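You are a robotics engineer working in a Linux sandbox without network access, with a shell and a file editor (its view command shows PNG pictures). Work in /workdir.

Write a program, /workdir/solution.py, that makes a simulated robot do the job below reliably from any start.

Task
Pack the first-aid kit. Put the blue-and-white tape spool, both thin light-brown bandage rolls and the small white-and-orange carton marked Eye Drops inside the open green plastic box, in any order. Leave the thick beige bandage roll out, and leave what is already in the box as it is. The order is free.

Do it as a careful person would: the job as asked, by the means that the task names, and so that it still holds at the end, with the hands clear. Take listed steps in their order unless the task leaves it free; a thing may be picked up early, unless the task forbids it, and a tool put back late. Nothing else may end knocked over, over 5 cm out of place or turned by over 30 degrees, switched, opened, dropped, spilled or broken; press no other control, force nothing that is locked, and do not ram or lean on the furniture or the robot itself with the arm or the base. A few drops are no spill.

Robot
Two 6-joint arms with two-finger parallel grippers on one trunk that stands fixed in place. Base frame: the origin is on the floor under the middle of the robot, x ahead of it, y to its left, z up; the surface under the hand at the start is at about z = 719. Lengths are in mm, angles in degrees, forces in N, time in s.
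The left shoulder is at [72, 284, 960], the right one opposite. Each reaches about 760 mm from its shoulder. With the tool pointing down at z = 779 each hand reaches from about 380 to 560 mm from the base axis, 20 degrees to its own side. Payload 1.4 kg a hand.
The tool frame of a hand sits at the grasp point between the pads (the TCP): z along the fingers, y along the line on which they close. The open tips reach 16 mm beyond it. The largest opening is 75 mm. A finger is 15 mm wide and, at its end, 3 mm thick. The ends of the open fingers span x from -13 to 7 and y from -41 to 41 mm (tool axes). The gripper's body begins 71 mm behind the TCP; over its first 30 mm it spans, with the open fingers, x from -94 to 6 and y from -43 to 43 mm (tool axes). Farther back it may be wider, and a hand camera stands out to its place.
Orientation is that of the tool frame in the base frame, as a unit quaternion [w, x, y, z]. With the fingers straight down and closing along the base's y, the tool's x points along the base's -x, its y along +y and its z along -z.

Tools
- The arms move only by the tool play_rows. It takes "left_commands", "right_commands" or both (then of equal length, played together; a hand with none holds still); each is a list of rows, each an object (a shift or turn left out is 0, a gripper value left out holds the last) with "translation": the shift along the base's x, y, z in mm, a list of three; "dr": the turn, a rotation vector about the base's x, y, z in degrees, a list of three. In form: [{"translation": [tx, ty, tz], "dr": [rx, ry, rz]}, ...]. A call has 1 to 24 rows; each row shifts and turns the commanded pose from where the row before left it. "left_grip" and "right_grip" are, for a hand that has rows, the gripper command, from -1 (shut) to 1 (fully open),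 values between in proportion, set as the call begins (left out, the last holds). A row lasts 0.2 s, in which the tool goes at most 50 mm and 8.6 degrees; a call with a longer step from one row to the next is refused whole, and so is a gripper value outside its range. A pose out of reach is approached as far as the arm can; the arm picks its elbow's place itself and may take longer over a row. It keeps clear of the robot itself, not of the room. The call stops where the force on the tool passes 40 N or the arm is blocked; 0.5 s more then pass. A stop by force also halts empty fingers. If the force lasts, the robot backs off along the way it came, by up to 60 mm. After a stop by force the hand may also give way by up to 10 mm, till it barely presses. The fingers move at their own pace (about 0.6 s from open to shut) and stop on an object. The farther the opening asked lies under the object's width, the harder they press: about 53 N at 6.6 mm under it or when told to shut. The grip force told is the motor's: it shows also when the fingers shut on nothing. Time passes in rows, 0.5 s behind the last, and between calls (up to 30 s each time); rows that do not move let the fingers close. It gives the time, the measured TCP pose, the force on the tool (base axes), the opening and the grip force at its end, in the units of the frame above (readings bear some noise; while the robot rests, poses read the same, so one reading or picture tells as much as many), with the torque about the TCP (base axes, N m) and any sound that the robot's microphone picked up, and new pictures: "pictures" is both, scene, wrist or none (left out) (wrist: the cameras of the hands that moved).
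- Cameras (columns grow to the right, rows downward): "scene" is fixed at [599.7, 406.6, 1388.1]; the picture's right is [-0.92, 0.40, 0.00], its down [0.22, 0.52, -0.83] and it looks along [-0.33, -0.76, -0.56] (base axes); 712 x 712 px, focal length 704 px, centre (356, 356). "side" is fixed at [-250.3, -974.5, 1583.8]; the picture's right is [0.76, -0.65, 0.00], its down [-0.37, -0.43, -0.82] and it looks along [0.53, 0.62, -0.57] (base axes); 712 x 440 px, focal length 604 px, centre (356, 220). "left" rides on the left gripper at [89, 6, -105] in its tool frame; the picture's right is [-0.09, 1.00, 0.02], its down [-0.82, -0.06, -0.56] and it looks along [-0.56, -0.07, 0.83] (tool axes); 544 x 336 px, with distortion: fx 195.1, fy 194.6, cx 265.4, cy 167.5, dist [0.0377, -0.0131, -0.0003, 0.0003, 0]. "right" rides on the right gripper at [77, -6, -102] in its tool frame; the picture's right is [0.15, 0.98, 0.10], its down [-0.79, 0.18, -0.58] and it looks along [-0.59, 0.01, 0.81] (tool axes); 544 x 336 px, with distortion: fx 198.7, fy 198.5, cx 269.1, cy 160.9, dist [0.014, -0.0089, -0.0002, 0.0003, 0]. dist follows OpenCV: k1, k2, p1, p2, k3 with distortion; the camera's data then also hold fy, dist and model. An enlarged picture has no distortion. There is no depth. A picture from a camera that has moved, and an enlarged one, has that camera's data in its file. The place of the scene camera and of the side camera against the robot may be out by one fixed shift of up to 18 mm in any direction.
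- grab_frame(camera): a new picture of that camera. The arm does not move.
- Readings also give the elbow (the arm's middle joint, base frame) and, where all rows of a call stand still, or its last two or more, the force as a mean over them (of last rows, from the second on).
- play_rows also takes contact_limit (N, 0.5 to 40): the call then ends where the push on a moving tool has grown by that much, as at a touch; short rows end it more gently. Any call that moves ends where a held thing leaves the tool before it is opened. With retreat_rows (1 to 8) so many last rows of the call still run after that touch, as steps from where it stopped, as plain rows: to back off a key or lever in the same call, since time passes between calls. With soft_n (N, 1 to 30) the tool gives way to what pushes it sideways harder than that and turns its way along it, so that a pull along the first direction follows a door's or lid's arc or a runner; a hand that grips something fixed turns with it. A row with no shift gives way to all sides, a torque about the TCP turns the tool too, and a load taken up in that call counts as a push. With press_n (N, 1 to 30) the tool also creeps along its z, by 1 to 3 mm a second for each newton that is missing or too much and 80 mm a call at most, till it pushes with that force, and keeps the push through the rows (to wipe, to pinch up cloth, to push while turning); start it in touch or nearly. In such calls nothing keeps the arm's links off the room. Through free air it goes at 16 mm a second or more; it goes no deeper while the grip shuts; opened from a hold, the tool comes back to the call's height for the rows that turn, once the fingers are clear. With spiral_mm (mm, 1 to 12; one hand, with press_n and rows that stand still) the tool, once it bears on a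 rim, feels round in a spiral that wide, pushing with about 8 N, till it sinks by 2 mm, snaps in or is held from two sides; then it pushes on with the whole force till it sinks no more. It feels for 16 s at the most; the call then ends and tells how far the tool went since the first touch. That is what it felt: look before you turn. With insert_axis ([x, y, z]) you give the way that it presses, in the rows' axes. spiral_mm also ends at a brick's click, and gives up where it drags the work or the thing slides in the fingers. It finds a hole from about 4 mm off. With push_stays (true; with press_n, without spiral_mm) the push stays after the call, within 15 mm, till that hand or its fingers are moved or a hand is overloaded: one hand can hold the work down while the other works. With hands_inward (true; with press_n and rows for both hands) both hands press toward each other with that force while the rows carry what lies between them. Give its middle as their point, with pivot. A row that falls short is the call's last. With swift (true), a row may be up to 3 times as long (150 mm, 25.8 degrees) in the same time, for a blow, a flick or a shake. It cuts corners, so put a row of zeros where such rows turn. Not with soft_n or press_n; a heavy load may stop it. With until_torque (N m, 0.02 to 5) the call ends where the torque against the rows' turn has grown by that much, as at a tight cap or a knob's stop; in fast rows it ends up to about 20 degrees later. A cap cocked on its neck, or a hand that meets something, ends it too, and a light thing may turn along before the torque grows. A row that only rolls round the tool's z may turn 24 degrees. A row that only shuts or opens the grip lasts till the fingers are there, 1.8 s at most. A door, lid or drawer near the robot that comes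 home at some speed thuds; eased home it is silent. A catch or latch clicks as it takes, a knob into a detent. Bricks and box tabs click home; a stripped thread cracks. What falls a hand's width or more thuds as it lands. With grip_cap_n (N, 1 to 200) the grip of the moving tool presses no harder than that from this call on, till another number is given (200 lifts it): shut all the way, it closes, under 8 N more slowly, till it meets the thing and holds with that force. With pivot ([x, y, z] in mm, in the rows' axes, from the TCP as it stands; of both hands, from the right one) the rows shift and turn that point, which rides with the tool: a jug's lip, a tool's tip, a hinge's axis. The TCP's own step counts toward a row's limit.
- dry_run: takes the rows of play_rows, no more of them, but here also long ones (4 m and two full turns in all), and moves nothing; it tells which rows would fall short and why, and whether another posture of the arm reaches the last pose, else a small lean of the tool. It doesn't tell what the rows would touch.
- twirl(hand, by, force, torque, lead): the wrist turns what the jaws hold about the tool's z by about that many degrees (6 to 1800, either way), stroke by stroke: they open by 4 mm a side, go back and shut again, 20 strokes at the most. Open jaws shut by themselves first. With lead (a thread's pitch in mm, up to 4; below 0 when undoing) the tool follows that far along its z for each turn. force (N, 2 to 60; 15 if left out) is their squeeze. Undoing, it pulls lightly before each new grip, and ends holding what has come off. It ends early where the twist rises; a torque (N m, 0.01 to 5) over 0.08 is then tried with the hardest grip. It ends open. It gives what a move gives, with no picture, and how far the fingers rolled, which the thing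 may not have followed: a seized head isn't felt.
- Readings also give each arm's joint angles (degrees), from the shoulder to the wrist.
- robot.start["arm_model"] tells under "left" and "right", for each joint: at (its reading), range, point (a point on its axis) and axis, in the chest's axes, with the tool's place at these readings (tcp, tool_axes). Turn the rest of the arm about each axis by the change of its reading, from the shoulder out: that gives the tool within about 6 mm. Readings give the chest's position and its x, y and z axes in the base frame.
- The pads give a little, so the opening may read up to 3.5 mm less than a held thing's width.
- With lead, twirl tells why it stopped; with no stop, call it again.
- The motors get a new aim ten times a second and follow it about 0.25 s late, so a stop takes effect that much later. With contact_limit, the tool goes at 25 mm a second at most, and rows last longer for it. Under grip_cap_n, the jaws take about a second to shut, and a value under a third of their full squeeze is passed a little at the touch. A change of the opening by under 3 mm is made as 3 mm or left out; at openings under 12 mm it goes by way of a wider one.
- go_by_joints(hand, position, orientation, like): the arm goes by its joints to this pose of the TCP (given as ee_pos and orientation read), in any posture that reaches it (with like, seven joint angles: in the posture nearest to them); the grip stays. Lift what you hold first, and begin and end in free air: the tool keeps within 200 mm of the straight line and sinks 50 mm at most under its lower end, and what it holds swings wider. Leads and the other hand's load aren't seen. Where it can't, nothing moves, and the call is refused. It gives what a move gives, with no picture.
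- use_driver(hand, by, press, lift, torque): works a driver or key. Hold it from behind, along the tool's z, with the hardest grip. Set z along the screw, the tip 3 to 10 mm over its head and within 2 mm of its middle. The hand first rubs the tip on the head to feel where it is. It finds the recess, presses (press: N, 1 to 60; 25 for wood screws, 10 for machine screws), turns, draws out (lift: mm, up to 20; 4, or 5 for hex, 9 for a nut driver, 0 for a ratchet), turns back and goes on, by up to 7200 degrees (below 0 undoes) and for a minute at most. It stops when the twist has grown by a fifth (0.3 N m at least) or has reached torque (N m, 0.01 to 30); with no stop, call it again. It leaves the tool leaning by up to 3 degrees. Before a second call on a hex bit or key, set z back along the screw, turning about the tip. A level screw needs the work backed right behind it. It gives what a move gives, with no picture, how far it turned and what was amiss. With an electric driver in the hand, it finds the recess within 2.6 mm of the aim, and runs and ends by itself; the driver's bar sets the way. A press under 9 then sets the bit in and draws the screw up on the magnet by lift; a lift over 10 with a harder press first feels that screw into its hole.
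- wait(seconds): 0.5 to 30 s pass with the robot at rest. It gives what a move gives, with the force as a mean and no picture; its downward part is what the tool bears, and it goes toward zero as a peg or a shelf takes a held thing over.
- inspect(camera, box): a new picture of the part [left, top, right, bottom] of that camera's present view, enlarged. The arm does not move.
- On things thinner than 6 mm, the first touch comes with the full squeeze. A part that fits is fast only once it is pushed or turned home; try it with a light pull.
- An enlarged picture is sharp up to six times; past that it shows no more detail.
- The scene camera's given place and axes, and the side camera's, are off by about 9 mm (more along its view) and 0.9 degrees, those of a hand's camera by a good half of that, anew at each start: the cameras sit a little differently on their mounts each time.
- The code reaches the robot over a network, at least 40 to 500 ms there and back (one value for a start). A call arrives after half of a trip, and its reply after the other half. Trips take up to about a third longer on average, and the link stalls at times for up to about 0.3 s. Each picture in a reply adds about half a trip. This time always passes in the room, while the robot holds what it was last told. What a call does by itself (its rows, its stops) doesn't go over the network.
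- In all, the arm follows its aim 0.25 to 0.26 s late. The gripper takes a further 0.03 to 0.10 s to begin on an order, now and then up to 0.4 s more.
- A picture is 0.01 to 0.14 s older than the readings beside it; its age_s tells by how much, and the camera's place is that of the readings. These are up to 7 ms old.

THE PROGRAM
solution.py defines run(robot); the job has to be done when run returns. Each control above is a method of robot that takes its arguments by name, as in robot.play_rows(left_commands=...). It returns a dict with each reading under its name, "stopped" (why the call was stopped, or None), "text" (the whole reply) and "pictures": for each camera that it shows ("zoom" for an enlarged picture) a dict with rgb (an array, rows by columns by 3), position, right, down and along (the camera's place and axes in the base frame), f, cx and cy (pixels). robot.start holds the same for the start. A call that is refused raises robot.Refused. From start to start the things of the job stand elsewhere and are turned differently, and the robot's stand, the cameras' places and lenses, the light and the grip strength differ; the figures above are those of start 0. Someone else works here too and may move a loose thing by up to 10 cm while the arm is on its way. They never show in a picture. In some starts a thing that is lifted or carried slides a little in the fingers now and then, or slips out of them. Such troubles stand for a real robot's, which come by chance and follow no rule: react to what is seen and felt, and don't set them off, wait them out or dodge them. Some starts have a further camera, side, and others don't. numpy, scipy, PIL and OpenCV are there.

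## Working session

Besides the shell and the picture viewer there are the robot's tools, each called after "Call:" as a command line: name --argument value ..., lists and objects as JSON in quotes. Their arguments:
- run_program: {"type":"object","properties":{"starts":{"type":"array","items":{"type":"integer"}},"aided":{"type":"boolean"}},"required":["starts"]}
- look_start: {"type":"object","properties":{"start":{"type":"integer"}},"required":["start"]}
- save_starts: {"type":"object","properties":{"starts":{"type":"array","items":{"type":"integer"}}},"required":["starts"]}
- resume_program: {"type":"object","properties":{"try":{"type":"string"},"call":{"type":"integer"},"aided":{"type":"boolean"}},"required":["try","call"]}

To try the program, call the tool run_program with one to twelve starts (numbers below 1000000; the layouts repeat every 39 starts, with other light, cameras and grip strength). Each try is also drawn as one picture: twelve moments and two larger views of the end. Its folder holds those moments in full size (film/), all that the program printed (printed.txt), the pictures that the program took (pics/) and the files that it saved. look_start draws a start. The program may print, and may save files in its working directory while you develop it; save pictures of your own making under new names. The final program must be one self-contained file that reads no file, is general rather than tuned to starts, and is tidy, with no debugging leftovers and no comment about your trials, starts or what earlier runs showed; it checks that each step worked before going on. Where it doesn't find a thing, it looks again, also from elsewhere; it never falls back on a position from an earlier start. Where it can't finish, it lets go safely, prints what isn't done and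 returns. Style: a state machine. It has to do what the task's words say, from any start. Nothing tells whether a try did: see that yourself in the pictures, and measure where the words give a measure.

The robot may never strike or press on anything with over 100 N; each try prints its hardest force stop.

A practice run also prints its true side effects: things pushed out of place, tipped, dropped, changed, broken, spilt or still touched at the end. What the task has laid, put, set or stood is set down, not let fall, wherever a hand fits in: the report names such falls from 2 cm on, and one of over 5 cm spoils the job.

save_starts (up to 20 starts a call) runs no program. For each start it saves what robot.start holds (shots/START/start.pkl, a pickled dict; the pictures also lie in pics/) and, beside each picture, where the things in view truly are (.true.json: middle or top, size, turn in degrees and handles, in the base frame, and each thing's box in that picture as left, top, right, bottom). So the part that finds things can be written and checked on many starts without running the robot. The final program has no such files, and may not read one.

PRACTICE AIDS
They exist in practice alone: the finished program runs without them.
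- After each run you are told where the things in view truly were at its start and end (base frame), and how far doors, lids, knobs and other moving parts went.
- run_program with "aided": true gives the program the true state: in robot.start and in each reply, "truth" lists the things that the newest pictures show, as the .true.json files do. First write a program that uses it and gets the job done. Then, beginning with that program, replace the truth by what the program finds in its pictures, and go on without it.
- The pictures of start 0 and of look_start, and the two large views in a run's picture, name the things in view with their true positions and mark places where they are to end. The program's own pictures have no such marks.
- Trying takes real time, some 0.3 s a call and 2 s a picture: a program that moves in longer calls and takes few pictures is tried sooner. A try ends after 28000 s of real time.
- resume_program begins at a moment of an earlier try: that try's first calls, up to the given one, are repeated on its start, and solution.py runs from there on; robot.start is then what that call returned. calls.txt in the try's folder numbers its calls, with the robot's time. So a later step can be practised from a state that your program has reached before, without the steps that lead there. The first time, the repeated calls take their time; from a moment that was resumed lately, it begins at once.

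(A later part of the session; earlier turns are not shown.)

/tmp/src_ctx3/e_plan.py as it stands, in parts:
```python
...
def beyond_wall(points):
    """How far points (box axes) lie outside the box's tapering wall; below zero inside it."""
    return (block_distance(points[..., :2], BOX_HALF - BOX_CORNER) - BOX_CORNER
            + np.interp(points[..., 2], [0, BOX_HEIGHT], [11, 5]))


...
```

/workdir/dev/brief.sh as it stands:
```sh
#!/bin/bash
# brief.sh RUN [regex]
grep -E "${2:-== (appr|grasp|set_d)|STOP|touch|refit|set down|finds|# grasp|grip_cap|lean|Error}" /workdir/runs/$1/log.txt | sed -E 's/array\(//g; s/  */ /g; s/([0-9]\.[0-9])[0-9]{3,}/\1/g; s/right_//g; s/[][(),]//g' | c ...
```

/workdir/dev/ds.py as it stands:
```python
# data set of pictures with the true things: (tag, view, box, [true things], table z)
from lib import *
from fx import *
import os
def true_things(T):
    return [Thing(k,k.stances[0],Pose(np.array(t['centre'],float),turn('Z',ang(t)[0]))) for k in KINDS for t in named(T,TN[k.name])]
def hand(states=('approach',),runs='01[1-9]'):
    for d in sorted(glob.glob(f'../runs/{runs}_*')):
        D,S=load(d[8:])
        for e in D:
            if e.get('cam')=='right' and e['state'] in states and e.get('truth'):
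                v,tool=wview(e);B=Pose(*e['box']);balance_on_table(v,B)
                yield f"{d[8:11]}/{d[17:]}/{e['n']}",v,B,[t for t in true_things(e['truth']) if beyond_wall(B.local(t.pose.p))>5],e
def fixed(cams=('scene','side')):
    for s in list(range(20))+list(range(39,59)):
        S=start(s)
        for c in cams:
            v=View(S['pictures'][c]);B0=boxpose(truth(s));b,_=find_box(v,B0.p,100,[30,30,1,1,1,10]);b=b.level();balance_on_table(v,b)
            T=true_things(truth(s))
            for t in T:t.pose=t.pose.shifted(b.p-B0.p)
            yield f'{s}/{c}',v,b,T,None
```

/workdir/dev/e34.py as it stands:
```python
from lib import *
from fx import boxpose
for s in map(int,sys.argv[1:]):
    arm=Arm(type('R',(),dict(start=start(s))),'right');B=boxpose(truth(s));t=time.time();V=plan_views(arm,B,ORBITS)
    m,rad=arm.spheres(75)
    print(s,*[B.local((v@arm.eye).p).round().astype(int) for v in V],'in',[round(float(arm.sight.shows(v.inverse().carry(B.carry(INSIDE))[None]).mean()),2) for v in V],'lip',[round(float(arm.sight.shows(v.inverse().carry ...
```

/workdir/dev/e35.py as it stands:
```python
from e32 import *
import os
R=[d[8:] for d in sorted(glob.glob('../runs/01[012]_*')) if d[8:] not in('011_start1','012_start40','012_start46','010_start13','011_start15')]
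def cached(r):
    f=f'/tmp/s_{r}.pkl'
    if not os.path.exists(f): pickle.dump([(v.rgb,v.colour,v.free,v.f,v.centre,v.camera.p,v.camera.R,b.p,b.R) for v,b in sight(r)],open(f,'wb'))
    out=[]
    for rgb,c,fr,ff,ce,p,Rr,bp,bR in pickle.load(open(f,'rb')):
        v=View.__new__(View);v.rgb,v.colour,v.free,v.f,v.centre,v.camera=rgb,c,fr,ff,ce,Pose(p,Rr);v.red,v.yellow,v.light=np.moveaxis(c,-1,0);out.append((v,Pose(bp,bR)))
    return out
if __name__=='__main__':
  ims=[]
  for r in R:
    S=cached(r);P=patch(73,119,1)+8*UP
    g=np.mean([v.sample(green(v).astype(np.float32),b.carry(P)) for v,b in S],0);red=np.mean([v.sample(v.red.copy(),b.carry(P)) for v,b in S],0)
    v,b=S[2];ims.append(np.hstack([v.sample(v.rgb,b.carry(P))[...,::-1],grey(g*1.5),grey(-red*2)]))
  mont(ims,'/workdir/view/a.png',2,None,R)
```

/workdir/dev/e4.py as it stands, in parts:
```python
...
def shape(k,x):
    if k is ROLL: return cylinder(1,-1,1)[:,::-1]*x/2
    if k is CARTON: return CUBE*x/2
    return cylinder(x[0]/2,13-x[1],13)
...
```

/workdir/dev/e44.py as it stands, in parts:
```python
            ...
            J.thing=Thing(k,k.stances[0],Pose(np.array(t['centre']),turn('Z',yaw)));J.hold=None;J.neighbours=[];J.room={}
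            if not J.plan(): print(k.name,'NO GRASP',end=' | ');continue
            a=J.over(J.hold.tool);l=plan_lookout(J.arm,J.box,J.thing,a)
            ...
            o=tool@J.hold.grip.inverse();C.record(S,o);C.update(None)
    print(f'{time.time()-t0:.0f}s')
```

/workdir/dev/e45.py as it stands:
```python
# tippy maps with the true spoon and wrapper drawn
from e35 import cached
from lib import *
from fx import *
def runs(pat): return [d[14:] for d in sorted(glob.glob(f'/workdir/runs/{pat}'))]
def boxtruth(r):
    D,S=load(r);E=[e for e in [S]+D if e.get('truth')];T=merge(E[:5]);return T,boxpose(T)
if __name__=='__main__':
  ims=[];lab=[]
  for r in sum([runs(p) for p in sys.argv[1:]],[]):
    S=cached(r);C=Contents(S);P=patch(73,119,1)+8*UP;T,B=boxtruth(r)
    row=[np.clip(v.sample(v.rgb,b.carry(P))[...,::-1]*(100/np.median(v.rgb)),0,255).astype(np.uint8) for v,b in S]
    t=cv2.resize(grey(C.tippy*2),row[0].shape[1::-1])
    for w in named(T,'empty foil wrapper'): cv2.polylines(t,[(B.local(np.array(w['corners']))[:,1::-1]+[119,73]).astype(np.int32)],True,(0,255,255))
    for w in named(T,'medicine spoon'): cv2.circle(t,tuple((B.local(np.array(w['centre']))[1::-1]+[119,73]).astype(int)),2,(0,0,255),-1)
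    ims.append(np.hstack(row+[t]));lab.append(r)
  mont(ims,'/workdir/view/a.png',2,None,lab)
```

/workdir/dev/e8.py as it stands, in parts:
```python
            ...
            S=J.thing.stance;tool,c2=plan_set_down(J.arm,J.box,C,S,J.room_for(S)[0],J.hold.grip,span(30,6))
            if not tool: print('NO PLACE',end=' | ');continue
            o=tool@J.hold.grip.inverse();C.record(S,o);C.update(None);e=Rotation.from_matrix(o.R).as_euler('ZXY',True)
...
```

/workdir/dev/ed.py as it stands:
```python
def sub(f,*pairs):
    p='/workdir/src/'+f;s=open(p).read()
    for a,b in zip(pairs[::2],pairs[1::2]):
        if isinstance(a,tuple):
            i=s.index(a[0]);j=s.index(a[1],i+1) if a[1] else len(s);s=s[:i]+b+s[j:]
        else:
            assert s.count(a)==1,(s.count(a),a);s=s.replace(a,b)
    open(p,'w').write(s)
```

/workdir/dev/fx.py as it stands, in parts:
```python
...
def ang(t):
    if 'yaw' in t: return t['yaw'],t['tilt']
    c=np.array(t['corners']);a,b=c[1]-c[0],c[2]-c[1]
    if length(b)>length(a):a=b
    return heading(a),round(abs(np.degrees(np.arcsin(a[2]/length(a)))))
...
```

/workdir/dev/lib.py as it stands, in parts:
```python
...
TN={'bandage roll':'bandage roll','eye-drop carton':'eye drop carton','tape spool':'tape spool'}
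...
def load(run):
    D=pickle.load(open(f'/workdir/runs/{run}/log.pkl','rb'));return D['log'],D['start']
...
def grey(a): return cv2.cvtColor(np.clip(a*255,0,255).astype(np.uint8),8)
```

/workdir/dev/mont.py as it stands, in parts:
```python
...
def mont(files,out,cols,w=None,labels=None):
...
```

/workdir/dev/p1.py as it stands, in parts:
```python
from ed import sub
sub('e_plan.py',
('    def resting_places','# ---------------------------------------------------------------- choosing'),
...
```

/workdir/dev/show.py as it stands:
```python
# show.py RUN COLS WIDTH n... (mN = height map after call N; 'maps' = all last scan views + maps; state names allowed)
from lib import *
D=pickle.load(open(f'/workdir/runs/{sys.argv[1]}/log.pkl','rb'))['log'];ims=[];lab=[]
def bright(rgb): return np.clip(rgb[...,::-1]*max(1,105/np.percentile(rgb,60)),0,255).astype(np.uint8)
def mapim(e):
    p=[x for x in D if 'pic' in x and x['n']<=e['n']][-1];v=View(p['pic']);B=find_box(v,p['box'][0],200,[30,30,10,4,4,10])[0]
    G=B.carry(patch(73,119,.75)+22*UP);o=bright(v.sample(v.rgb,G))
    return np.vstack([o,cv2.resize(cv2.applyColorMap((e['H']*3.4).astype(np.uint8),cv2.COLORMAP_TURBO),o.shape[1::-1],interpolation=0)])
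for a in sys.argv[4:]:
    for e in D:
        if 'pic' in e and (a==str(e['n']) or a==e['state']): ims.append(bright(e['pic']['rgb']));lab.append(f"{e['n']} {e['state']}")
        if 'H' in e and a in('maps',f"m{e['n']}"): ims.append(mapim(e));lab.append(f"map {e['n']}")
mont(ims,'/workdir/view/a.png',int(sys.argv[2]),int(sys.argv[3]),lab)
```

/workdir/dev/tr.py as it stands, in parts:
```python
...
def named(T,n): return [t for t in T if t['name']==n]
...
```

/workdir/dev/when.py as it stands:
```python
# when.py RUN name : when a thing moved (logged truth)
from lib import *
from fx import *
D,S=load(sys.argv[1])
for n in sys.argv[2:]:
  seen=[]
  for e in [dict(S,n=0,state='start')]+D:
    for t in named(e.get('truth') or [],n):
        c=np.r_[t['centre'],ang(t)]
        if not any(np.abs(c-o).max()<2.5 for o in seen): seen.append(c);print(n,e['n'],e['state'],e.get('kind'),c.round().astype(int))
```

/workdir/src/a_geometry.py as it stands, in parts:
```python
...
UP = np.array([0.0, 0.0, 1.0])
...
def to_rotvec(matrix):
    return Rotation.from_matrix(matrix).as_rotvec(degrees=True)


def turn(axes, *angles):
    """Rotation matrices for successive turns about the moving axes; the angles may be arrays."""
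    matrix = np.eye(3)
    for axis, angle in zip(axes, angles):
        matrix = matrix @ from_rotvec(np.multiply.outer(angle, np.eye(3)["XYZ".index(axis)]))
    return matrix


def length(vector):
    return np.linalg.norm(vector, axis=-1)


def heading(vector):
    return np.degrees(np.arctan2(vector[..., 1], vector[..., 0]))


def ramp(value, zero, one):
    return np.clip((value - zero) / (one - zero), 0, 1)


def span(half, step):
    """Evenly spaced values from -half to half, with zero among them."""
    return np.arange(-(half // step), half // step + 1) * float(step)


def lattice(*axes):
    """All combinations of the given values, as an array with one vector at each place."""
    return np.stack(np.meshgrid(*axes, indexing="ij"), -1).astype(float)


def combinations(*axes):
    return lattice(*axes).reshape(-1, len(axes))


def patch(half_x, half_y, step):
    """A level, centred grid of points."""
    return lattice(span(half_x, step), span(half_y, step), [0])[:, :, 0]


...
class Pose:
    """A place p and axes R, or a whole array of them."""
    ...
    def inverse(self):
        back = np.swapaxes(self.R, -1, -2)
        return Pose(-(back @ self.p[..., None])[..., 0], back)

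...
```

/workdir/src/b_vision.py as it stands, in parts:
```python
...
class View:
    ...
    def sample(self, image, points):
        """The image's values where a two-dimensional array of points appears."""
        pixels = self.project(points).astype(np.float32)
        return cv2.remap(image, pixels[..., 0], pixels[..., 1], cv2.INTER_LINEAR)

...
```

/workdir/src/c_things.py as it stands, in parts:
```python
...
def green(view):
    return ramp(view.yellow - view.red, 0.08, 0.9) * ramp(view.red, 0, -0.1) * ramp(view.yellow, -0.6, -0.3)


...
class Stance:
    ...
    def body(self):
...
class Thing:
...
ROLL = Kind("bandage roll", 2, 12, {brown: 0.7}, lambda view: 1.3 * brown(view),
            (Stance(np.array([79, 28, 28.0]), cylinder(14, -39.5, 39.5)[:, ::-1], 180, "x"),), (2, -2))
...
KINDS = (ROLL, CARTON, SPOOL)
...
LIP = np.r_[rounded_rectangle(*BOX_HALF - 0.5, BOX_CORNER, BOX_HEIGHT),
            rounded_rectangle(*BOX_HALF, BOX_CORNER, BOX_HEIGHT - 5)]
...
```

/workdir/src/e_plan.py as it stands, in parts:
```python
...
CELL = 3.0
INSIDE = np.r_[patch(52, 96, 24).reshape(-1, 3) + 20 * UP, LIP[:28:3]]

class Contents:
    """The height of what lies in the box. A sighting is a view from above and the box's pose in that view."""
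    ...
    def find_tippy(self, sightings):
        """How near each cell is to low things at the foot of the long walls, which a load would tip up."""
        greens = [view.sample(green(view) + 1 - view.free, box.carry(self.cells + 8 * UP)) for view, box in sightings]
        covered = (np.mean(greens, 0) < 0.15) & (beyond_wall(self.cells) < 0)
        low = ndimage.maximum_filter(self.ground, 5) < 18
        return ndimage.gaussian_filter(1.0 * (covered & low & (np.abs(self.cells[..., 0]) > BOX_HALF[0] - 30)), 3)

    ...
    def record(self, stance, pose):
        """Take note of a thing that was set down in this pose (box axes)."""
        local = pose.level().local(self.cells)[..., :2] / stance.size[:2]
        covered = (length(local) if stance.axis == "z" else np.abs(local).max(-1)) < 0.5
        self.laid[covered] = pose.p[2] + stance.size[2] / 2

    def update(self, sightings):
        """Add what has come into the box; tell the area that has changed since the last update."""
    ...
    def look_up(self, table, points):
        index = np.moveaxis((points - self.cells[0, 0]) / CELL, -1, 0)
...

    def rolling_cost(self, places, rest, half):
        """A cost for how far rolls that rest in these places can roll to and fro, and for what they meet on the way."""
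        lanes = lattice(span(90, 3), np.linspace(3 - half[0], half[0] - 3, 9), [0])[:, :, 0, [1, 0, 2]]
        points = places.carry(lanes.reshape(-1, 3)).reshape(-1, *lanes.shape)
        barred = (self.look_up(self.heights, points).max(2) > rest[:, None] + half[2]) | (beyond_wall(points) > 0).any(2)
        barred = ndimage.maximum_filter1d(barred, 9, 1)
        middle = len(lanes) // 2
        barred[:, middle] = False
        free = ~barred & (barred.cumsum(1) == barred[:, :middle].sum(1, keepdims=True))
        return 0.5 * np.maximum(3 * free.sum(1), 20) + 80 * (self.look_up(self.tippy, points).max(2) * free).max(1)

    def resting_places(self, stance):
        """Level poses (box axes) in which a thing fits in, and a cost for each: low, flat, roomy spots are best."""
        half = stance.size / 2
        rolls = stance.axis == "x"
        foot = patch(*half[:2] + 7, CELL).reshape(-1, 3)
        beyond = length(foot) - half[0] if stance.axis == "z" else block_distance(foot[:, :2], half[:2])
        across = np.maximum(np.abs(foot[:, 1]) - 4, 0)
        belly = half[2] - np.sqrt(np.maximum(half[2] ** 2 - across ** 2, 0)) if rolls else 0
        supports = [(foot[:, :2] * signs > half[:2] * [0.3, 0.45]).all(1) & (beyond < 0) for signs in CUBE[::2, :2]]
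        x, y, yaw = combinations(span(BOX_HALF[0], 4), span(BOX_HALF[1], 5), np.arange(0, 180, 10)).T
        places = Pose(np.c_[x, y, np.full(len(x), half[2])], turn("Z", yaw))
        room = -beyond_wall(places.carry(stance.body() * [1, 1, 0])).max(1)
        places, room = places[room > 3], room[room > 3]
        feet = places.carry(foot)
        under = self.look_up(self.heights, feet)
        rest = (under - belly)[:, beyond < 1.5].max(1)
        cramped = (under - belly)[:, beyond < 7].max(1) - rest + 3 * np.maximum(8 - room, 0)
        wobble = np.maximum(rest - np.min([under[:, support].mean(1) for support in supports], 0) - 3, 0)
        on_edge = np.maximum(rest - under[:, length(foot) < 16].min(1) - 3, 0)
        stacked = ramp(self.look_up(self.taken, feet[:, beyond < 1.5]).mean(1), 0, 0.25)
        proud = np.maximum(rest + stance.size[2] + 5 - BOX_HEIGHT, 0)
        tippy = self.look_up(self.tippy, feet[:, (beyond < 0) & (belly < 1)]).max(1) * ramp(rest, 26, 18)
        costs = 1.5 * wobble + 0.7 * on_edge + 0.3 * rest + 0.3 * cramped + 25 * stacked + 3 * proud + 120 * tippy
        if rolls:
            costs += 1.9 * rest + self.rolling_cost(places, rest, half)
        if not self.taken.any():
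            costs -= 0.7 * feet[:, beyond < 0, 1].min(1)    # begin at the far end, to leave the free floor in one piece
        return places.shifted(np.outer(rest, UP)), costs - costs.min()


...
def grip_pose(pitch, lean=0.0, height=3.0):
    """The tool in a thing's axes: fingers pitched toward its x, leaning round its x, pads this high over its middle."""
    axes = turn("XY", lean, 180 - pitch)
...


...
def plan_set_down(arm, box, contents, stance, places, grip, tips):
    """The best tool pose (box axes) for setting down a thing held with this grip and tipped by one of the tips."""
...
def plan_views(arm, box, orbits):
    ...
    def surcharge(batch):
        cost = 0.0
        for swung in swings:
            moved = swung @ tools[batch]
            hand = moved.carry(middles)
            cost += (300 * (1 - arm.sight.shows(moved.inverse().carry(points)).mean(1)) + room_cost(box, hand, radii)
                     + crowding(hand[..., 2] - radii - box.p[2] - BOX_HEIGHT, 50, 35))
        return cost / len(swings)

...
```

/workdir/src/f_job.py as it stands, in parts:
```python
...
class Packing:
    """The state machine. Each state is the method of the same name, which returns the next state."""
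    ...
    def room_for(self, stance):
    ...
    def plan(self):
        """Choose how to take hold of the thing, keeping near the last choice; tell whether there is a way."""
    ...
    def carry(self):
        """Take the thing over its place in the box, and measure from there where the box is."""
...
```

View /workdir/view/a.png

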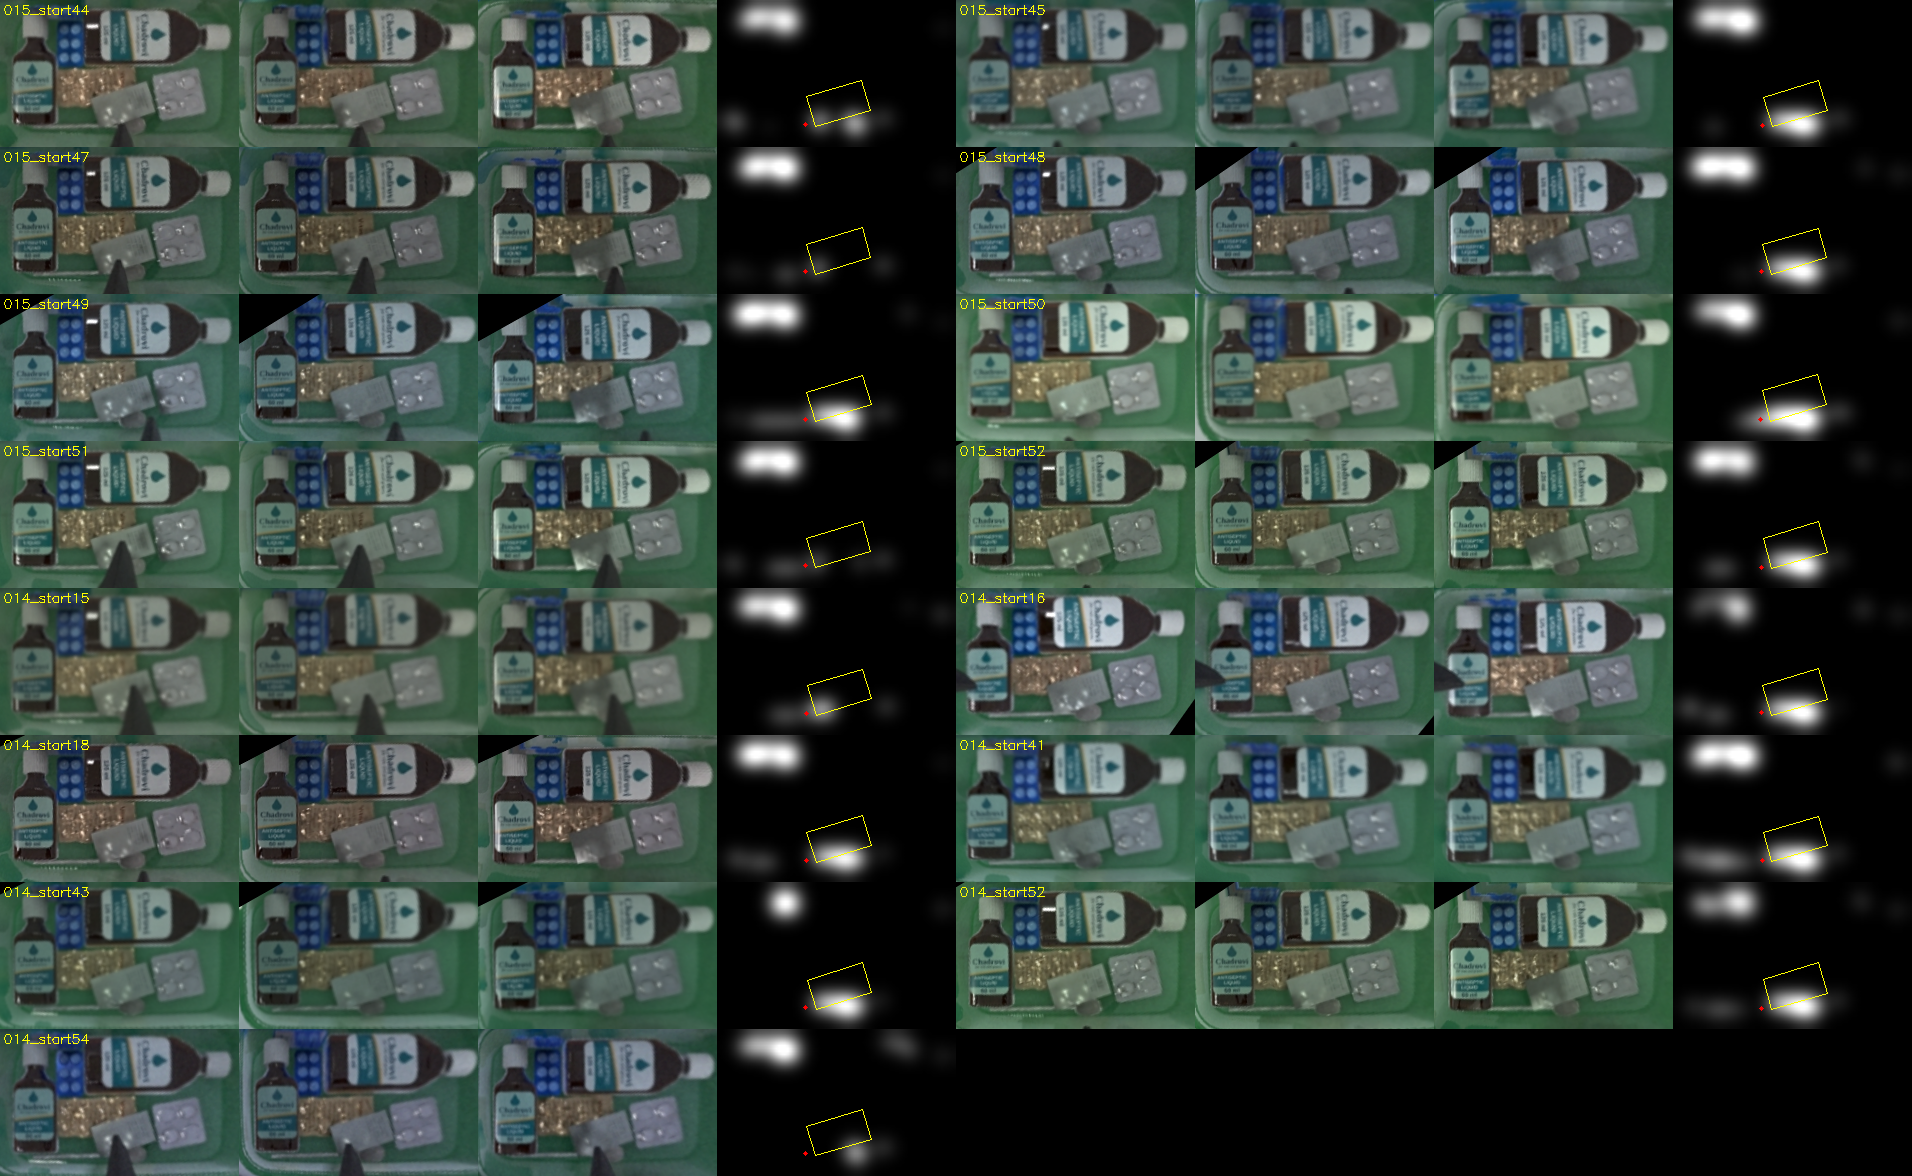

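```bash
cd /workdir/dev; python e34.py 44 47 51 15 54 2 16 0 1; python - <<'E'
from ed import sub
sub('e_plan.py','''        greens = [view.sample(green(view) + 1 - view.free, box.carry(self.cells + 8 * UP)) for view, box in sightings]
        covered = (np.mean(greens, 0) < 0.15) & (beyond_wall(self.cells) < 0)
''','''        planes = [(view, box.carry(self.cells + 8 * UP)) for view, box in sightings]
        bare = sum(view.sample((green(view) - 0.15) * view.free, points) for view, points in planes)
        covered = (bare <= 0) & (beyond_wall(self.cells) < 0)
''','"""How near each cell is to low things at the foot of the long walls, which a load would tip up."""','"""How near each cell is to low (or unseen) things at the foot of the long walls, which a load would tip up."""',
'INSIDE = np.r_[patch(52, 96, 24).reshape(-1, 3) + 20 * UP, LIP[:28:3]]','INSIDE = np.r_[combinations(span(60, 20), span(96, 12), [15]), LIP[:28:3]]',
'cost += (300 * (1','cost += (1000 * (1')
E
echo; python e34.py 44 47 51 15 54 2 16 0 1
```

```text
44 [ 23 -20 302] [ 24 -87 288] [-38 -63 293] in [0.96, 0.96, 0.96] lip [0.8, 0.8, 0.8] [172.0 -23.0  89.0 486.0] vmax 102 0.1s
47 [ 38 -47 302] [  35 -114  282] [-26 -87 293] in [0.95, 0.95, 0.95] lip [0.8, 0.8, 0.8] [151.0 -22.0  93.0 475.0] vmax 99 0.1s
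51 [ 23 -21 302] [ 23 -88 288] [-39 -63 293] in [0.95, 0.93, 0.93] lip [0.8, 0.8, 0.8] [161.0 -17.0  93.0 499.0] vmax 110 0.1s
15 [ 46 -40 302] [  54 -106  282] [-10 -90 293] in [0.95, 0.93, 0.96] lip [0.9, 0.9, 1.0] [162.0 -33.0  91.0 497.0] vmax 110 0.1s
54 [ 46 -40 302] [  54 -106  282] [-11 -90 293] in [0.91, 0.93, 0.95] lip [0.9, 1.0, 0.9] [161.0 -33.0  92.0 500.0] vmax 112 0.1s
2 [ 36 -10 297] [-15 -54 294] [-36  10 297] in [1.0, 1.0, 1.0] lip [1.0, 1.0, 1.0] [158.0   6.0 -92.0 474.0] vmax 95 0.1s
16 [ 25 -19 302] [ 29 -86 288] [-34 -65 293] in [0.95, 0.93, 0.95] lip [0.9, 0.8, 0.9] [172.0 -28.0  89.0 496.0] vmax 121 0.1s
0 [  32   19  297] [ 29 -48 294] [-32 -20 297] in [0.91, 0.93, 0.93] lip [0.8, 0.8, 0.8] [174.0 -28.0  86.0 492.0] vmax 136 0.2s
1 [ 22 -22 302] [ 19 -89 288] [-42 -61 293] in [0.93, 0.91, 0.91] lip [0.8, 0.8, 0.8] [162.0 -18.0  91.0 478.0] vmax 107 0.2s

44 [ 25 -19 301] [ 26 -89 288] [-39 -64 293] in [0.98, 0.98, 0.98] lip [0.8, 0.8, 0.8] [172.0 -23.0  89.0 487.0] vmax 102 0.2s
47 [ 39 -46 301] [  36 -115  281] [-27 -87 293] in [0.96, 0.96, 0.98] lip [0.6, 0.6, 0.7] [162.0 -23.0  91.0 492.0] vmax 88 0.2s
51 [ 24 -20 301] [ 24 -89 288] [-40 -64 293] in [0.95, 0.95, 0.95] lip [0.8, 0.8, 0.8] [161.0 -17.0  93.0 499.0] vmax 111 0.2s
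15 [ 47 -39 301] [  55 -107  281] [-11 -91 293] in [0.95, 0.95, 0.96] lip [0.6, 0.7, 0.8] [162.0 -28.0  91.0 497.0] vmax 112 0.1s
54 [ 47 -39 301] [  55 -107  281] [-12 -91 293] in [0.95, 0.95, 0.95] lip [0.7, 0.7, 0.8] [162.0 -23.0  91.0 500.0] vmax 116 0.1s
2 [ 38 -10 297] [-15 -56 294] [-38  10 297] in [1.0, 1.0, 0.99] lip [1.0, 1.0, 1.0] [158.0   6.0 -92.0 474.0] vmax 96 0.1s
16 [ 44 -41 301] [  49 -110  281] [-17 -90 293] in [0.97, 0.97, 0.96] lip [0.7, 0.7, 0.8] [176.0  19.0 -72.0 483.0] vmax -21 0.2s
0 [ 39 -47 301] [  35 -116  281] [-28 -87 293] in [0.98, 0.98, 0.98] lip [0.8, 0.8, 0.7] [163.0  20.0 -46.0 485.0] vmax 38 0.3s
1 [ 49  -5 297] [ 46 -75 288] [-17 -46 297] in [0.95, 0.94, 0.95] lip [0.5, 0.5, 0.6] [174.0 -28.0  86.0 504.0] vmax 111 0.2s
```

```bash
cd /workdir/dev; python - <<'E'
from ed import sub
sub('e_plan.py',
'INSIDE = np.r_[combinations(span(60, 20), span(96, 12), [15]), LIP[:28:3]]','INSIDE = np.r_[patch(52, 96, 24).reshape(-1, 3) + 20 * UP, LIP[:28:3]]',
'cost += (1000 * (1','cost += (300 * (1')
E
cat > e46.py <<'E'
# offline: plan the placements on logged maps, draw them over the tippy map
from e45 import *
from e15 import cm
ims=[];lab=[]
for r in sum([runs(p) for p in sys.argv[2:]],[]):
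    S=cached(r);C=Contents(S);C.changed=lambda a,b:C.ground<-1;T,B=boxtruth(r);D,S0=load(r)
    J=Packing(type('R',(),dict(start=S0)));J.note=lambda *a:0;J.box=B;J.contents=C;print(r,end=': ');t0=time.time()
    P=patch(73,119,1)+8*UP;v,b=S[2];im=np.clip(v.sample(v.rgb,b.carry(P))[...,::-1]*(100/np.median(v.rgb)),0,255).astype(np.uint8)
    im[...,2]=np.maximum(im[...,2],cv2.resize(grey(C.tippy*2),im.shape[1::-1])[...,0])
    for k in KINDS[:int(sys.argv[1])]:
        for t in named(T,TN[k.name]):
            J.thing=Thing(k,k.stances[0],Pose(np.array(t['centre']),turn('Z',ang(t)[0])));J.hold=None;J.neighbours=[];J.room={}
            if not J.plan() or not J.hold.grip: print(k.name,'NO GRASP',end=' | ');continue
            St=J.thing.stance;tool,c2=plan_set_down(J.arm,J.box,C,St,J.room_for(St)[0],J.hold.grip,span(30,6))
            if not tool: print('NO PLACE',end=' | ');continue
            o=tool@J.hold.grip.inverse();C.record(St,o);C.update(None);e=Rotation.from_matrix(o.R).as_euler('ZXY',True)
            cv2.polylines(im,[cv2.convexHull((o.carry(St.body())[:,1::-1]+[119,73]).astype(np.int32))],True,(0,255,255))
            for y in(-1,1):cv2.circle(im,tuple((tool.carry(np.array([0,y*(St.size[1]/2+6),16.]))[1::-1]+[119,73]).astype(int)),2,(255,0,0),-1)
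            print(f"{k.name[0]}{St.size[1]:.0f} p{180-to_rotvec(J.hold.grip.R)[1]%360:.0f} c{J.hold.cost-.6*St.size[1]-c2:.0f}+{c2:.0f} ({o.p[0]:.0f},{o.p[1]:.0f},y{e[0]%180:.0f}) l{e[1]:.0f} t{e[2]:.0f}",end=' | ')
    print(f'{time.time()-t0:.0f}s');ims.append(im);lab.append(r)
mont(ims,'/workdir/view/a.png',5,None,lab)
E
python e46.py 1 '015_*' '014_*'
```

```text
015_start44: b28 p40 c4+12 (24,60,y70) l0 t0 | b28 p15 c6+15 (8,-45,y10) l10 t0 | 5s
015_start45: b28 p40 c4+1 (24,60,y70) l0 t0 | b28 p15 c6+16 (16,-45,y0) l10 t-6 | 4s
015_start47: b28 p40 c4+41 (24,60,y60) l10 t0 | b28 p15 c6+5 (4,-40,y20) l-10 t0 | 5s
015_start48: b28 p40 c4+10 (24,60,y70) l0 t0 | b28 p15 c5+14 (32,-20,y110) l-20 t-6 | 5s
015_start49: b28 p40 c4+17 (16,65,y90) l0 t0 | b28 p25 c8+5 (24,-15,y100) l-10 t0 | 5s
015_start50: b28 p35 c4+2 (24,60,y70) l0 t0 | b28 p10 c5+2 (16,-75,y160) l10 t0 | 5s
015_start51: b28 p45 c4+8 (24,60,y70) l0 t0 | b28 p12 c5+21 (4,-40,y20) l-10 t0 | 4s
015_start52: b28 p40 c5+22 (12,65,y90) l0 t0 | b28 p25 c8+4 (20,-20,y110) l-10 t-0 | 5s
014_start15: b28 p40 c4+42 (20,60,y70) l10 t0 | b28 p15 c5+6 (16,-75,y160) l10 t-6 | 5s
014_start16: b28 p25 c4+13 (16,65,y130) l-10 t0 | b28 p15 c6+6 (16,-10,y100) l0 t0 | 5s
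014_start18: b28 p30 c4+20 (20,65,y130) l-20 t0 | b28 p30 c7+8 (16,-10,y100) l-10 t0 | 5s
014_start41: b28 p42 c31+5 (24,60,y70) l0 t0 | b28 p10 c5+21 (8,-45,y10) l-10 t0 | 5s
014_start43: b28 p35 c4+15 (16,65,y130) l-20 t0 | b28 p30 c7+8 (16,-10,y100) l-10 t0 | 5s
014_start52: b28 p40 c5+21 (12,65,y90) l0 t0 | b28 p10 c5+31 (8,-45,y0) l-10 t0 | 5s
014_start54: b28 p35 c4+38 (16,65,y130) l-20 t0 | b28 p35 c8+12 (16,-10,y100) l-10 t0 | 5s
```

View /workdir/view/a.png

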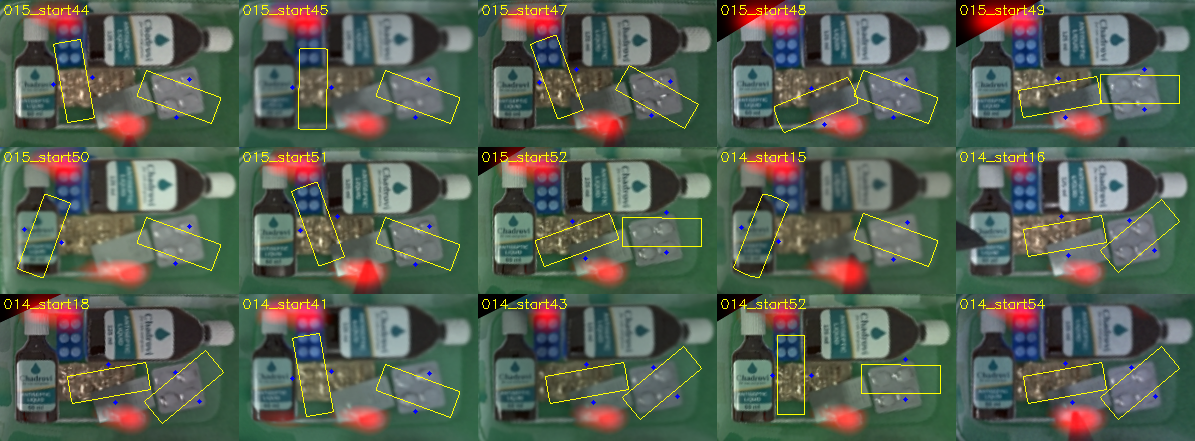

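```bash
cd /workdir/dev; cat > e47.py <<'E'
# cost of the classes of places for the two rolls
from e45 import *
for r in sum([runs(p) for p in sys.argv[1:]],[]):
    S=cached(r);C=Contents(S);C.changed=lambda a,b:C.ground<-1;T,B=boxtruth(r);D,S0=load(r)
    J=Packing(type('R',(),dict(start=S0)));J.note=lambda *a:0;J.box=B;J.contents=C;print(r,end=': ');St=ROLL.stances[0]
    for n in (0,1):
        P,c=C.resting_places(St);yaw=heading(P.R[:,:,0])%180;u,v,z=P.p.T
        cl={'y70':(v>40)&(z<28)&(yaw<85),'y90':(v>40)&(z<28)&(abs(yaw-95)<10),'y130':(v>40)&(z<28)&(yaw>105)} if n==0 else {'cross':(v<-30)&(z<32)&(abs(yaw-90)>55),'along':(v<20)&(z<32)&(abs(yaw-90)<=55),'top':z>=32}
        res={}
        for k,m in cl.items():
            if not m.any(): continue
            res[k]=min([(*plan_set_down(J.arm,B,C,St,(P[m],c[m]),grip_pose(p),[0]),p) for p in range(0,50,10)],key=lambda x:x[1])
            t,cc,p=res[k]
            if t is None: print(k,'-',end=' ');continue
            o=t@grip_pose(p).inverse();i=np.argmin(length(P.p-o.p)+abs(yaw-heading(o.R[:,0])%180)%180)
            print(f"{k} {c[i]:.0f}+{cc-c[i]:.0f}({o.p[0]:.0f},{o.p[1]:.0f},{o.p[2]:.0f},y{yaw[i]:.0f})",end=' ')
        t,cc,p=min(res.values(),key=lambda x:x[1]);C.record(St,t@grip_pose(p).inverse());C.update(None);print(end='| ')
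    print()
E
python e47.py '015_*' > /tmp/a.txt & python e47.py '014_*' '013_start2' > /tmp/b.txt; wait; cat /tmp/a.txt /tmp/b.txt
```

```text
015_start44: y70 12+0(24,60,23,y70) y90 9+5(12,65,19,y90) y130 0+20(20,65,17,y130) | cross 1+14(8,-45,28,y10) along 31+11(32,-20,26,y110) top 37+4(20,-45,32,y0) | 
015_start45: y70 1+1(24,60,20,y70) y90 7+8(12,65,18,y90) y130 32+16(16,65,24,y130) | cross 2+13(16,-45,27,y0) along 42+10(32,-20,26,y110) top 49+8(16,-50,33,y0) | 
015_start47: y70 5+36(24,60,22,y60) y90 76+48(12,50,26,y90) y130 42+16(20,60,25,y130) | cross 2+4(4,-40,27,y20) along 28+6(28,-20,29,y110) top 40+4(24,-20,33,y110) | 
015_start48: y70 2+8(24,60,20,y70) y90 13+7(16,65,18,y90) y130 2+29(16,65,17,y130) | cross 6+13(0,-45,30,y10) along 0+13(32,-20,26,y110) top 17+3(16,-75,44,y160) | 
015_start49: y70 10+23(20,60,22,y70) y90 8+9(16,65,17,y90) y130 10+15(16,65,21,y130) | cross 0+26(8,-45,30,y10) along 2+4(24,-15,25,y100) top 19+2(24,-15,33,y120) | 
015_start50: y70 0+8(24,60,23,y70) y90 3+4(12,65,21,y90) y130 6+9(20,65,22,y130) | cross 34+12(8,-45,30,y10) along 0+1(20,-20,29,y110) top 30+1(16,-75,44,y160) | 
015_start51: y70 7+9(24,60,23,y70) y90 11+4(12,65,21,y90) y130 35+15(16,65,27,y130) | cross 16+4(4,-40,29,y20) along 10+4(24,-20,26,y110) top 48+0(-28,60,47,y110) | 
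015_start52: y70 22+7(24,60,23,y80) y90 16+7(12,65,21,y90) y130 43+6(20,65,27,y140) | cross 10+20(8,-45,29,y10) along 0+10(20,-20,25,y110) top 27+3(24,-20,33,y120) | 
014_start15: y70 9+33(20,60,20,y70) y90 11+40(12,65,17,y90) y130 - | along 5+6(28,-20,31,y110) top 0+4(16,-75,41,y160) | 
014_start16: y70 8+8(24,60,21,y60) y90 15+4(16,65,18,y90) y130 19+5(20,65,22,y140) | along 0+4(24,-20,28,y110) top 20+2(24,-20,36,y120) | 
014_start18: y70 3+26(24,60,22,y60) y90 23+18(16,65,23,y90) y130 0+20(20,65,19,y130) | cross 52+3(4,-40,30,y20) along 1+8(16,-10,23,y100) top 61+1(20,-20,32,y110) | 
014_start41: y70 1+2(24,60,17,y70) y90 14+3(12,65,17,y90) y130 8+11(16,65,17,y130) | cross 0+21(8,-45,23,y10) along 29+10(32,-20,23,y110) top 61+0(-28,55,44,y110) | 
014_start43: y70 23+18(24,60,27,y60) y90 24+41(16,65,23,y90) y130 0+20(16,65,20,y130) | cross 49+18(8,-45,31,y10) along 0+8(16,-10,26,y100) top 60+6(-20,-65,41,y50) | 
014_start52: y70 23+7(24,60,23,y80) y90 17+4(12,65,21,y90) y130 44+6(20,65,27,y140) | cross 0+31(8,-45,24,y0) along 27+4(20,-20,27,y110) top 49+3(24,-20,33,y120) | 
014_start54: y70 1+47(24,60,20,y70) y90 7+47(12,65,18,y90) y130 27+24(20,60,21,y140) | cross 0+10(16,-40,27,y10) along 30+17(32,-20,28,y110) top 23+4(16,-75,41,y160) | 
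013_start2: y70 1+0(24,60,20,y70) y90 13+2(12,65,20,y90) y130 5+9(16,65,19,y130) | cross 0+22(8,-45,24,y10) along 40+10(32,-20,26,y110) top 67+1(4,-40,33,y10) | 
```

```bash
cd /workdir/dev; python - <<'E'
from ed import sub
sub('e_plan.py',('    def rolling_cost','    def resting_places'),'''    def rolling_cost(self, places, rest, half):
        """A cost for how far rolls in these places can roll, for what they meet on the way, and for how far they fall."""
        lanes = lattice(span(90, 3), np.linspace(3 - half[0], half[0] - 3, 9), [0])[:, :, 0, [1, 0, 2]]
        points = places.carry(lanes.reshape(-1, 3)).reshape(-1, *lanes.shape)
        rise = self.look_up(self.heights, points).max(2) - rest[:, None]
        barred = ndimage.maximum_filter1d((rise > half[2]) | (beyond_wall(points) > 0).any(2), 9, 1)
        middle = len(lanes) // 2
        barred[:, middle] = False
        free = ~barred & (barred.cumsum(1) == barred[:, :middle].sum(1, keepdims=True))
        hazard = 80 * self.look_up(self.tippy, points).max(2) + 40 * ramp(rise, -14, -22)
        return 0.5 * np.maximum(3 * free.sum(1), 20) + (hazard * free).max(1)

''')
E
for s in 48 49 52; do python when.py 015_start$s 'first-aid box'; done; ./brief.sh 015_start48 | sed -n 1,75p | cut -c1-170
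```

```text
first-aid box 0 start None [ 624 -364  764 -133    0]
first-aid box 45 set_down bandage roll [ 631 -370  764 -131    0]
first-aid box 0 start None [ 635 -375  749 -132    0]
first-aid box 96 scan_box bandage roll [ 627 -371  749 -132    0]
first-aid box 0 start None [ 640 -372  758 -135    0]
first-aid box 195 scan_box tape spool [ 634 -372  758 -133    0]
 # lean  3.1 -1.9 1.1 box  626.5 -359.9 719.3
== approach bandage roll
 # grasp 45 28.0 40.0  499.1 -229.6 749.4 150.0 -23.0 -36.0 337.0
 # finds 'b' 0.77  503.5 -224.0 743.9 48.0 'b' 0.64  568.8 -102.8 732.3 45.0
 # grasp 46 28.0 40.0  499.4 -228.4 751.0 151.0 -23.0 -37.0 338.0
 # grasp 44 28.0 40.0  499.3 -228.3 748.4 150.0 -22.0 -36.0 336.0
== grasp bandage roll
 28 r t=78.2 n=6 p= 500.2 -228.8 748.4 lag=-1.9 1.6 -3.3 F=-1.0 -0.1 1.6 o=23.4 g=10.4 grip_cap_n=12.00 grip=-1.00 
 # set down 18.47 16.0 65.0 18.0 90.0 0.0 0.0 148.0 26.0 30.0 496.0
 # refit 0.98  6.2 -5.9 6.2  1.2 -0.2 -0.1
== set_down bandage roll
 # touch 5.14  3.0 -1.4 9.3
 # lean  3.5 -2.0 1.1 box  633.5 -365.2 719.6
== approach bandage roll
 # grasp 26 28.0 25.0  550.1 -128.7 751.0 160.0 -8.0 -25.0 453.0
 # finds 'b' 0.89  563.4 -113.9 738.5 46.0
 # grasp 26 28.0 25.0  560.0 -117.3 747.0 159.0 -7.0 -24.0 465.0
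 # grasp 26 28.0 25.0  559.5 -119.0 746.7 159.0 -7.0 -24.0 464.0
== grasp bandage roll
 71 r t=168.6 n=6 p= 560.0 -118.2 746.2 lag=-2.2 -1.8 -3.6 F=1.7 1.4 0.8 o=23.9 g=10.3 grip_cap_n=12.00 grip=-1.00 
 # set down 4.44  28.0 -20.0 27.9 110.0 -20.0 0.0 164.0 30.0 13.0 498.0
 # refit 0.99  3.4 -4.9 8.5 -0.1 -0.8 0.9
== set_down bandage roll
 # touch 4.27  3.7 -1.3 -4.4
 # lean  3.9 -2.3 1.1 box  634.1 -364.0 719.3
== approach eye-drop carton
 # grasp 24 38 31.0 35.0  419.0 -177.6 750.7 155.0 27.0 37.0 291.0
 # finds 'e' 0.9  437.3 -168.7 744.5 160.0 'e' 0.45  464.9 -177.9 748.3 67.0
 # grasp 25 44 31.0 35.0  432.1 -166.7 752.1 158.0 29.0 42.0 313.0
 # grasp 25 44 31.0 35.0  428.8 -169.6 751.6 158.0 29.0 42.0 309.0
== grasp eye-drop carton
 116 r t=260.6 n=6 p= 431.2 -168.5 751.1 lag=-2.5 0.1 -1.3 F=-1.9 -1.2 0.5 o=31.7 g=7.5 grip_cap_n=7.00 grip=-1.00 
 # set down 1.38 -28.0 0.0 48.0 100.0 0.0 0.0 151.0 21.0 26.0 491.0
 # refit 0.99  3.3 -3.5 5.1  0.8 -1.3 0.3
== set_down eye-drop carton
 # touch 3.8  4.4 -0.1 1.6
 # lean  3.7 -2.2 1.1 box  634.1 -364.6 719.6
== approach tape spool
 # grasp 85 39.0 42.0  696.7 -235.1 756.2 142.0 21.0 4.0 510.0
 # finds 't' 1.0  715.1 -230.5 740.8 -4.0 't' 0.67  753.4 -231.0 734.0 177.0
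 # grasp 77 39.0 45.0  708.8 -229.3 751.3 139.0 20.0 8.0 512.0
 # grasp 86 39.0 45.0  708.0 -235.5 750.3 139.0 19.0 8.0 510.0
== grasp tape spool
 159 r t=348.7 n=6 p= 709.1 -236.1 749.2 lag=-3.9 1.4 -4.9 F=-3.3 -1.4 1.5 o=39.1 g=16.0 grip_cap_n=12.00 grip=-1.00 
 # set down 16.71  8.0 -75.0 43.0 90.0 0.0 12.0 157.0 26.0 39.0 431.0
 # refit 0.87  3.8 -6.8 7.9 -0.2 -2.0 0.1
== set_down tape spool
 # touch 2.99  6.1 -0.2 -4.0
 # lean  3.9 -2.2 1.1 box  633.8 -364.0 719.7
```

```bash
cd /workdir/dev; cat e43.py; python show.py 015_start48 2 544 approach; grep -h "# finds" ../runs/015_*/log.txt | python -c "
import sys,re
for l in sys.stdin: print(re.findall(r\"'(\w)', ([\d.]+)\",l),end=' ')
" | tr -d "'(), " | sed 's/\]\[/ | /g'; echo; grep -h "# refine" ../runs/015_*/log.txt | awk '{printf "%s ",$3}'
```

```text
# summary of true/false scores: hand approach pictures and fixed cameras
from ds import *
def summary(name,tp,fp):
    tp.sort();fp.sort(reverse=True);f=lambda L:' '.join(f'{s:.2f}:{t}' for s,t in L)
    print(name,len(tp),'q10/50',np.percentile([x[0] for x in tp],[10,50]).round(2)*100,'| low',f(tp[:5]),'| false',f(fp[:5]),flush=True)
for src in sys.argv[2:]:
  R={K:([],[]) for K in KINDS if K.name[0] in sys.argv[1]}
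  for tag,v,B,T,e in (fixed((src,)) if src in('scene','side') else hand((src,))):
    for K,(tp,fp) in R.items():
        if src=='approach' and e['kind']!=K.name:continue
        c,r=(B.carry(np.array([0,-170.,0])),450) if not e else (e['thing'][0],140) if src=='approach' else (wview(e)[1].carry(np.array([-60.,0,0])),260)
        F=loose_things(v,B,K,c,r,4 if e else 1);TT=[t for t in T if t.kind is K]
        for t in TT:
            if length((t.pose.p-c)[:2])<(45 if src=='approach' else r) and (src=='approach' or v.shows(t.pose.carry(t.stance.marked)[None]).mean()>.8):
                f=[f for f in F if length((f.pose.p-t.pose.p)[:2])<30][:1];tp.append((f[0].score if f else 0,tag))
        fp+=[(f.score,tag) for f in F if all(length((f.pose.p-t.pose.p)[:2])>55 for t in TT)]
  for K,(tp,fp) in R.items(): summary(src+' '+K.name[0],tp,fp)
[b0.91 | b0.9 | e0.96 | t1.0 | b0.8b0.68 | b0.86 | e0.96 | t1.0t0.82 | b0.92b0.8 | b0.88 | e0.94 | t1.0 | b0.77b0.64 | b0.89 | e0.9e0.45 | t1.0t0.67 | b0.88b0.68 | b0.92 | b0.94 | e0.9 | e0.91 | t1.0 | t1.0 | b0.68b0.66 | b0.92 | e0.94 | t1.0t0.73 | b0.88b0.84 | b0.91 | e0.95 | t1.0 | b0.68 | b0.8 | e0.97e0.77 | t1.0t0.68]
0.75 0.85 0.8 1.0 0.7 0.48 0.83 1.0 0.87 0.75 0.78 1.0 0.87 0.67 0.92 1.0 0.77 0.83 0.87 1.0 0.65 0.55 0.92 1.0 0.83 0.83 0.97 1.0 0.58 0.53 0.9 1.0 
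```

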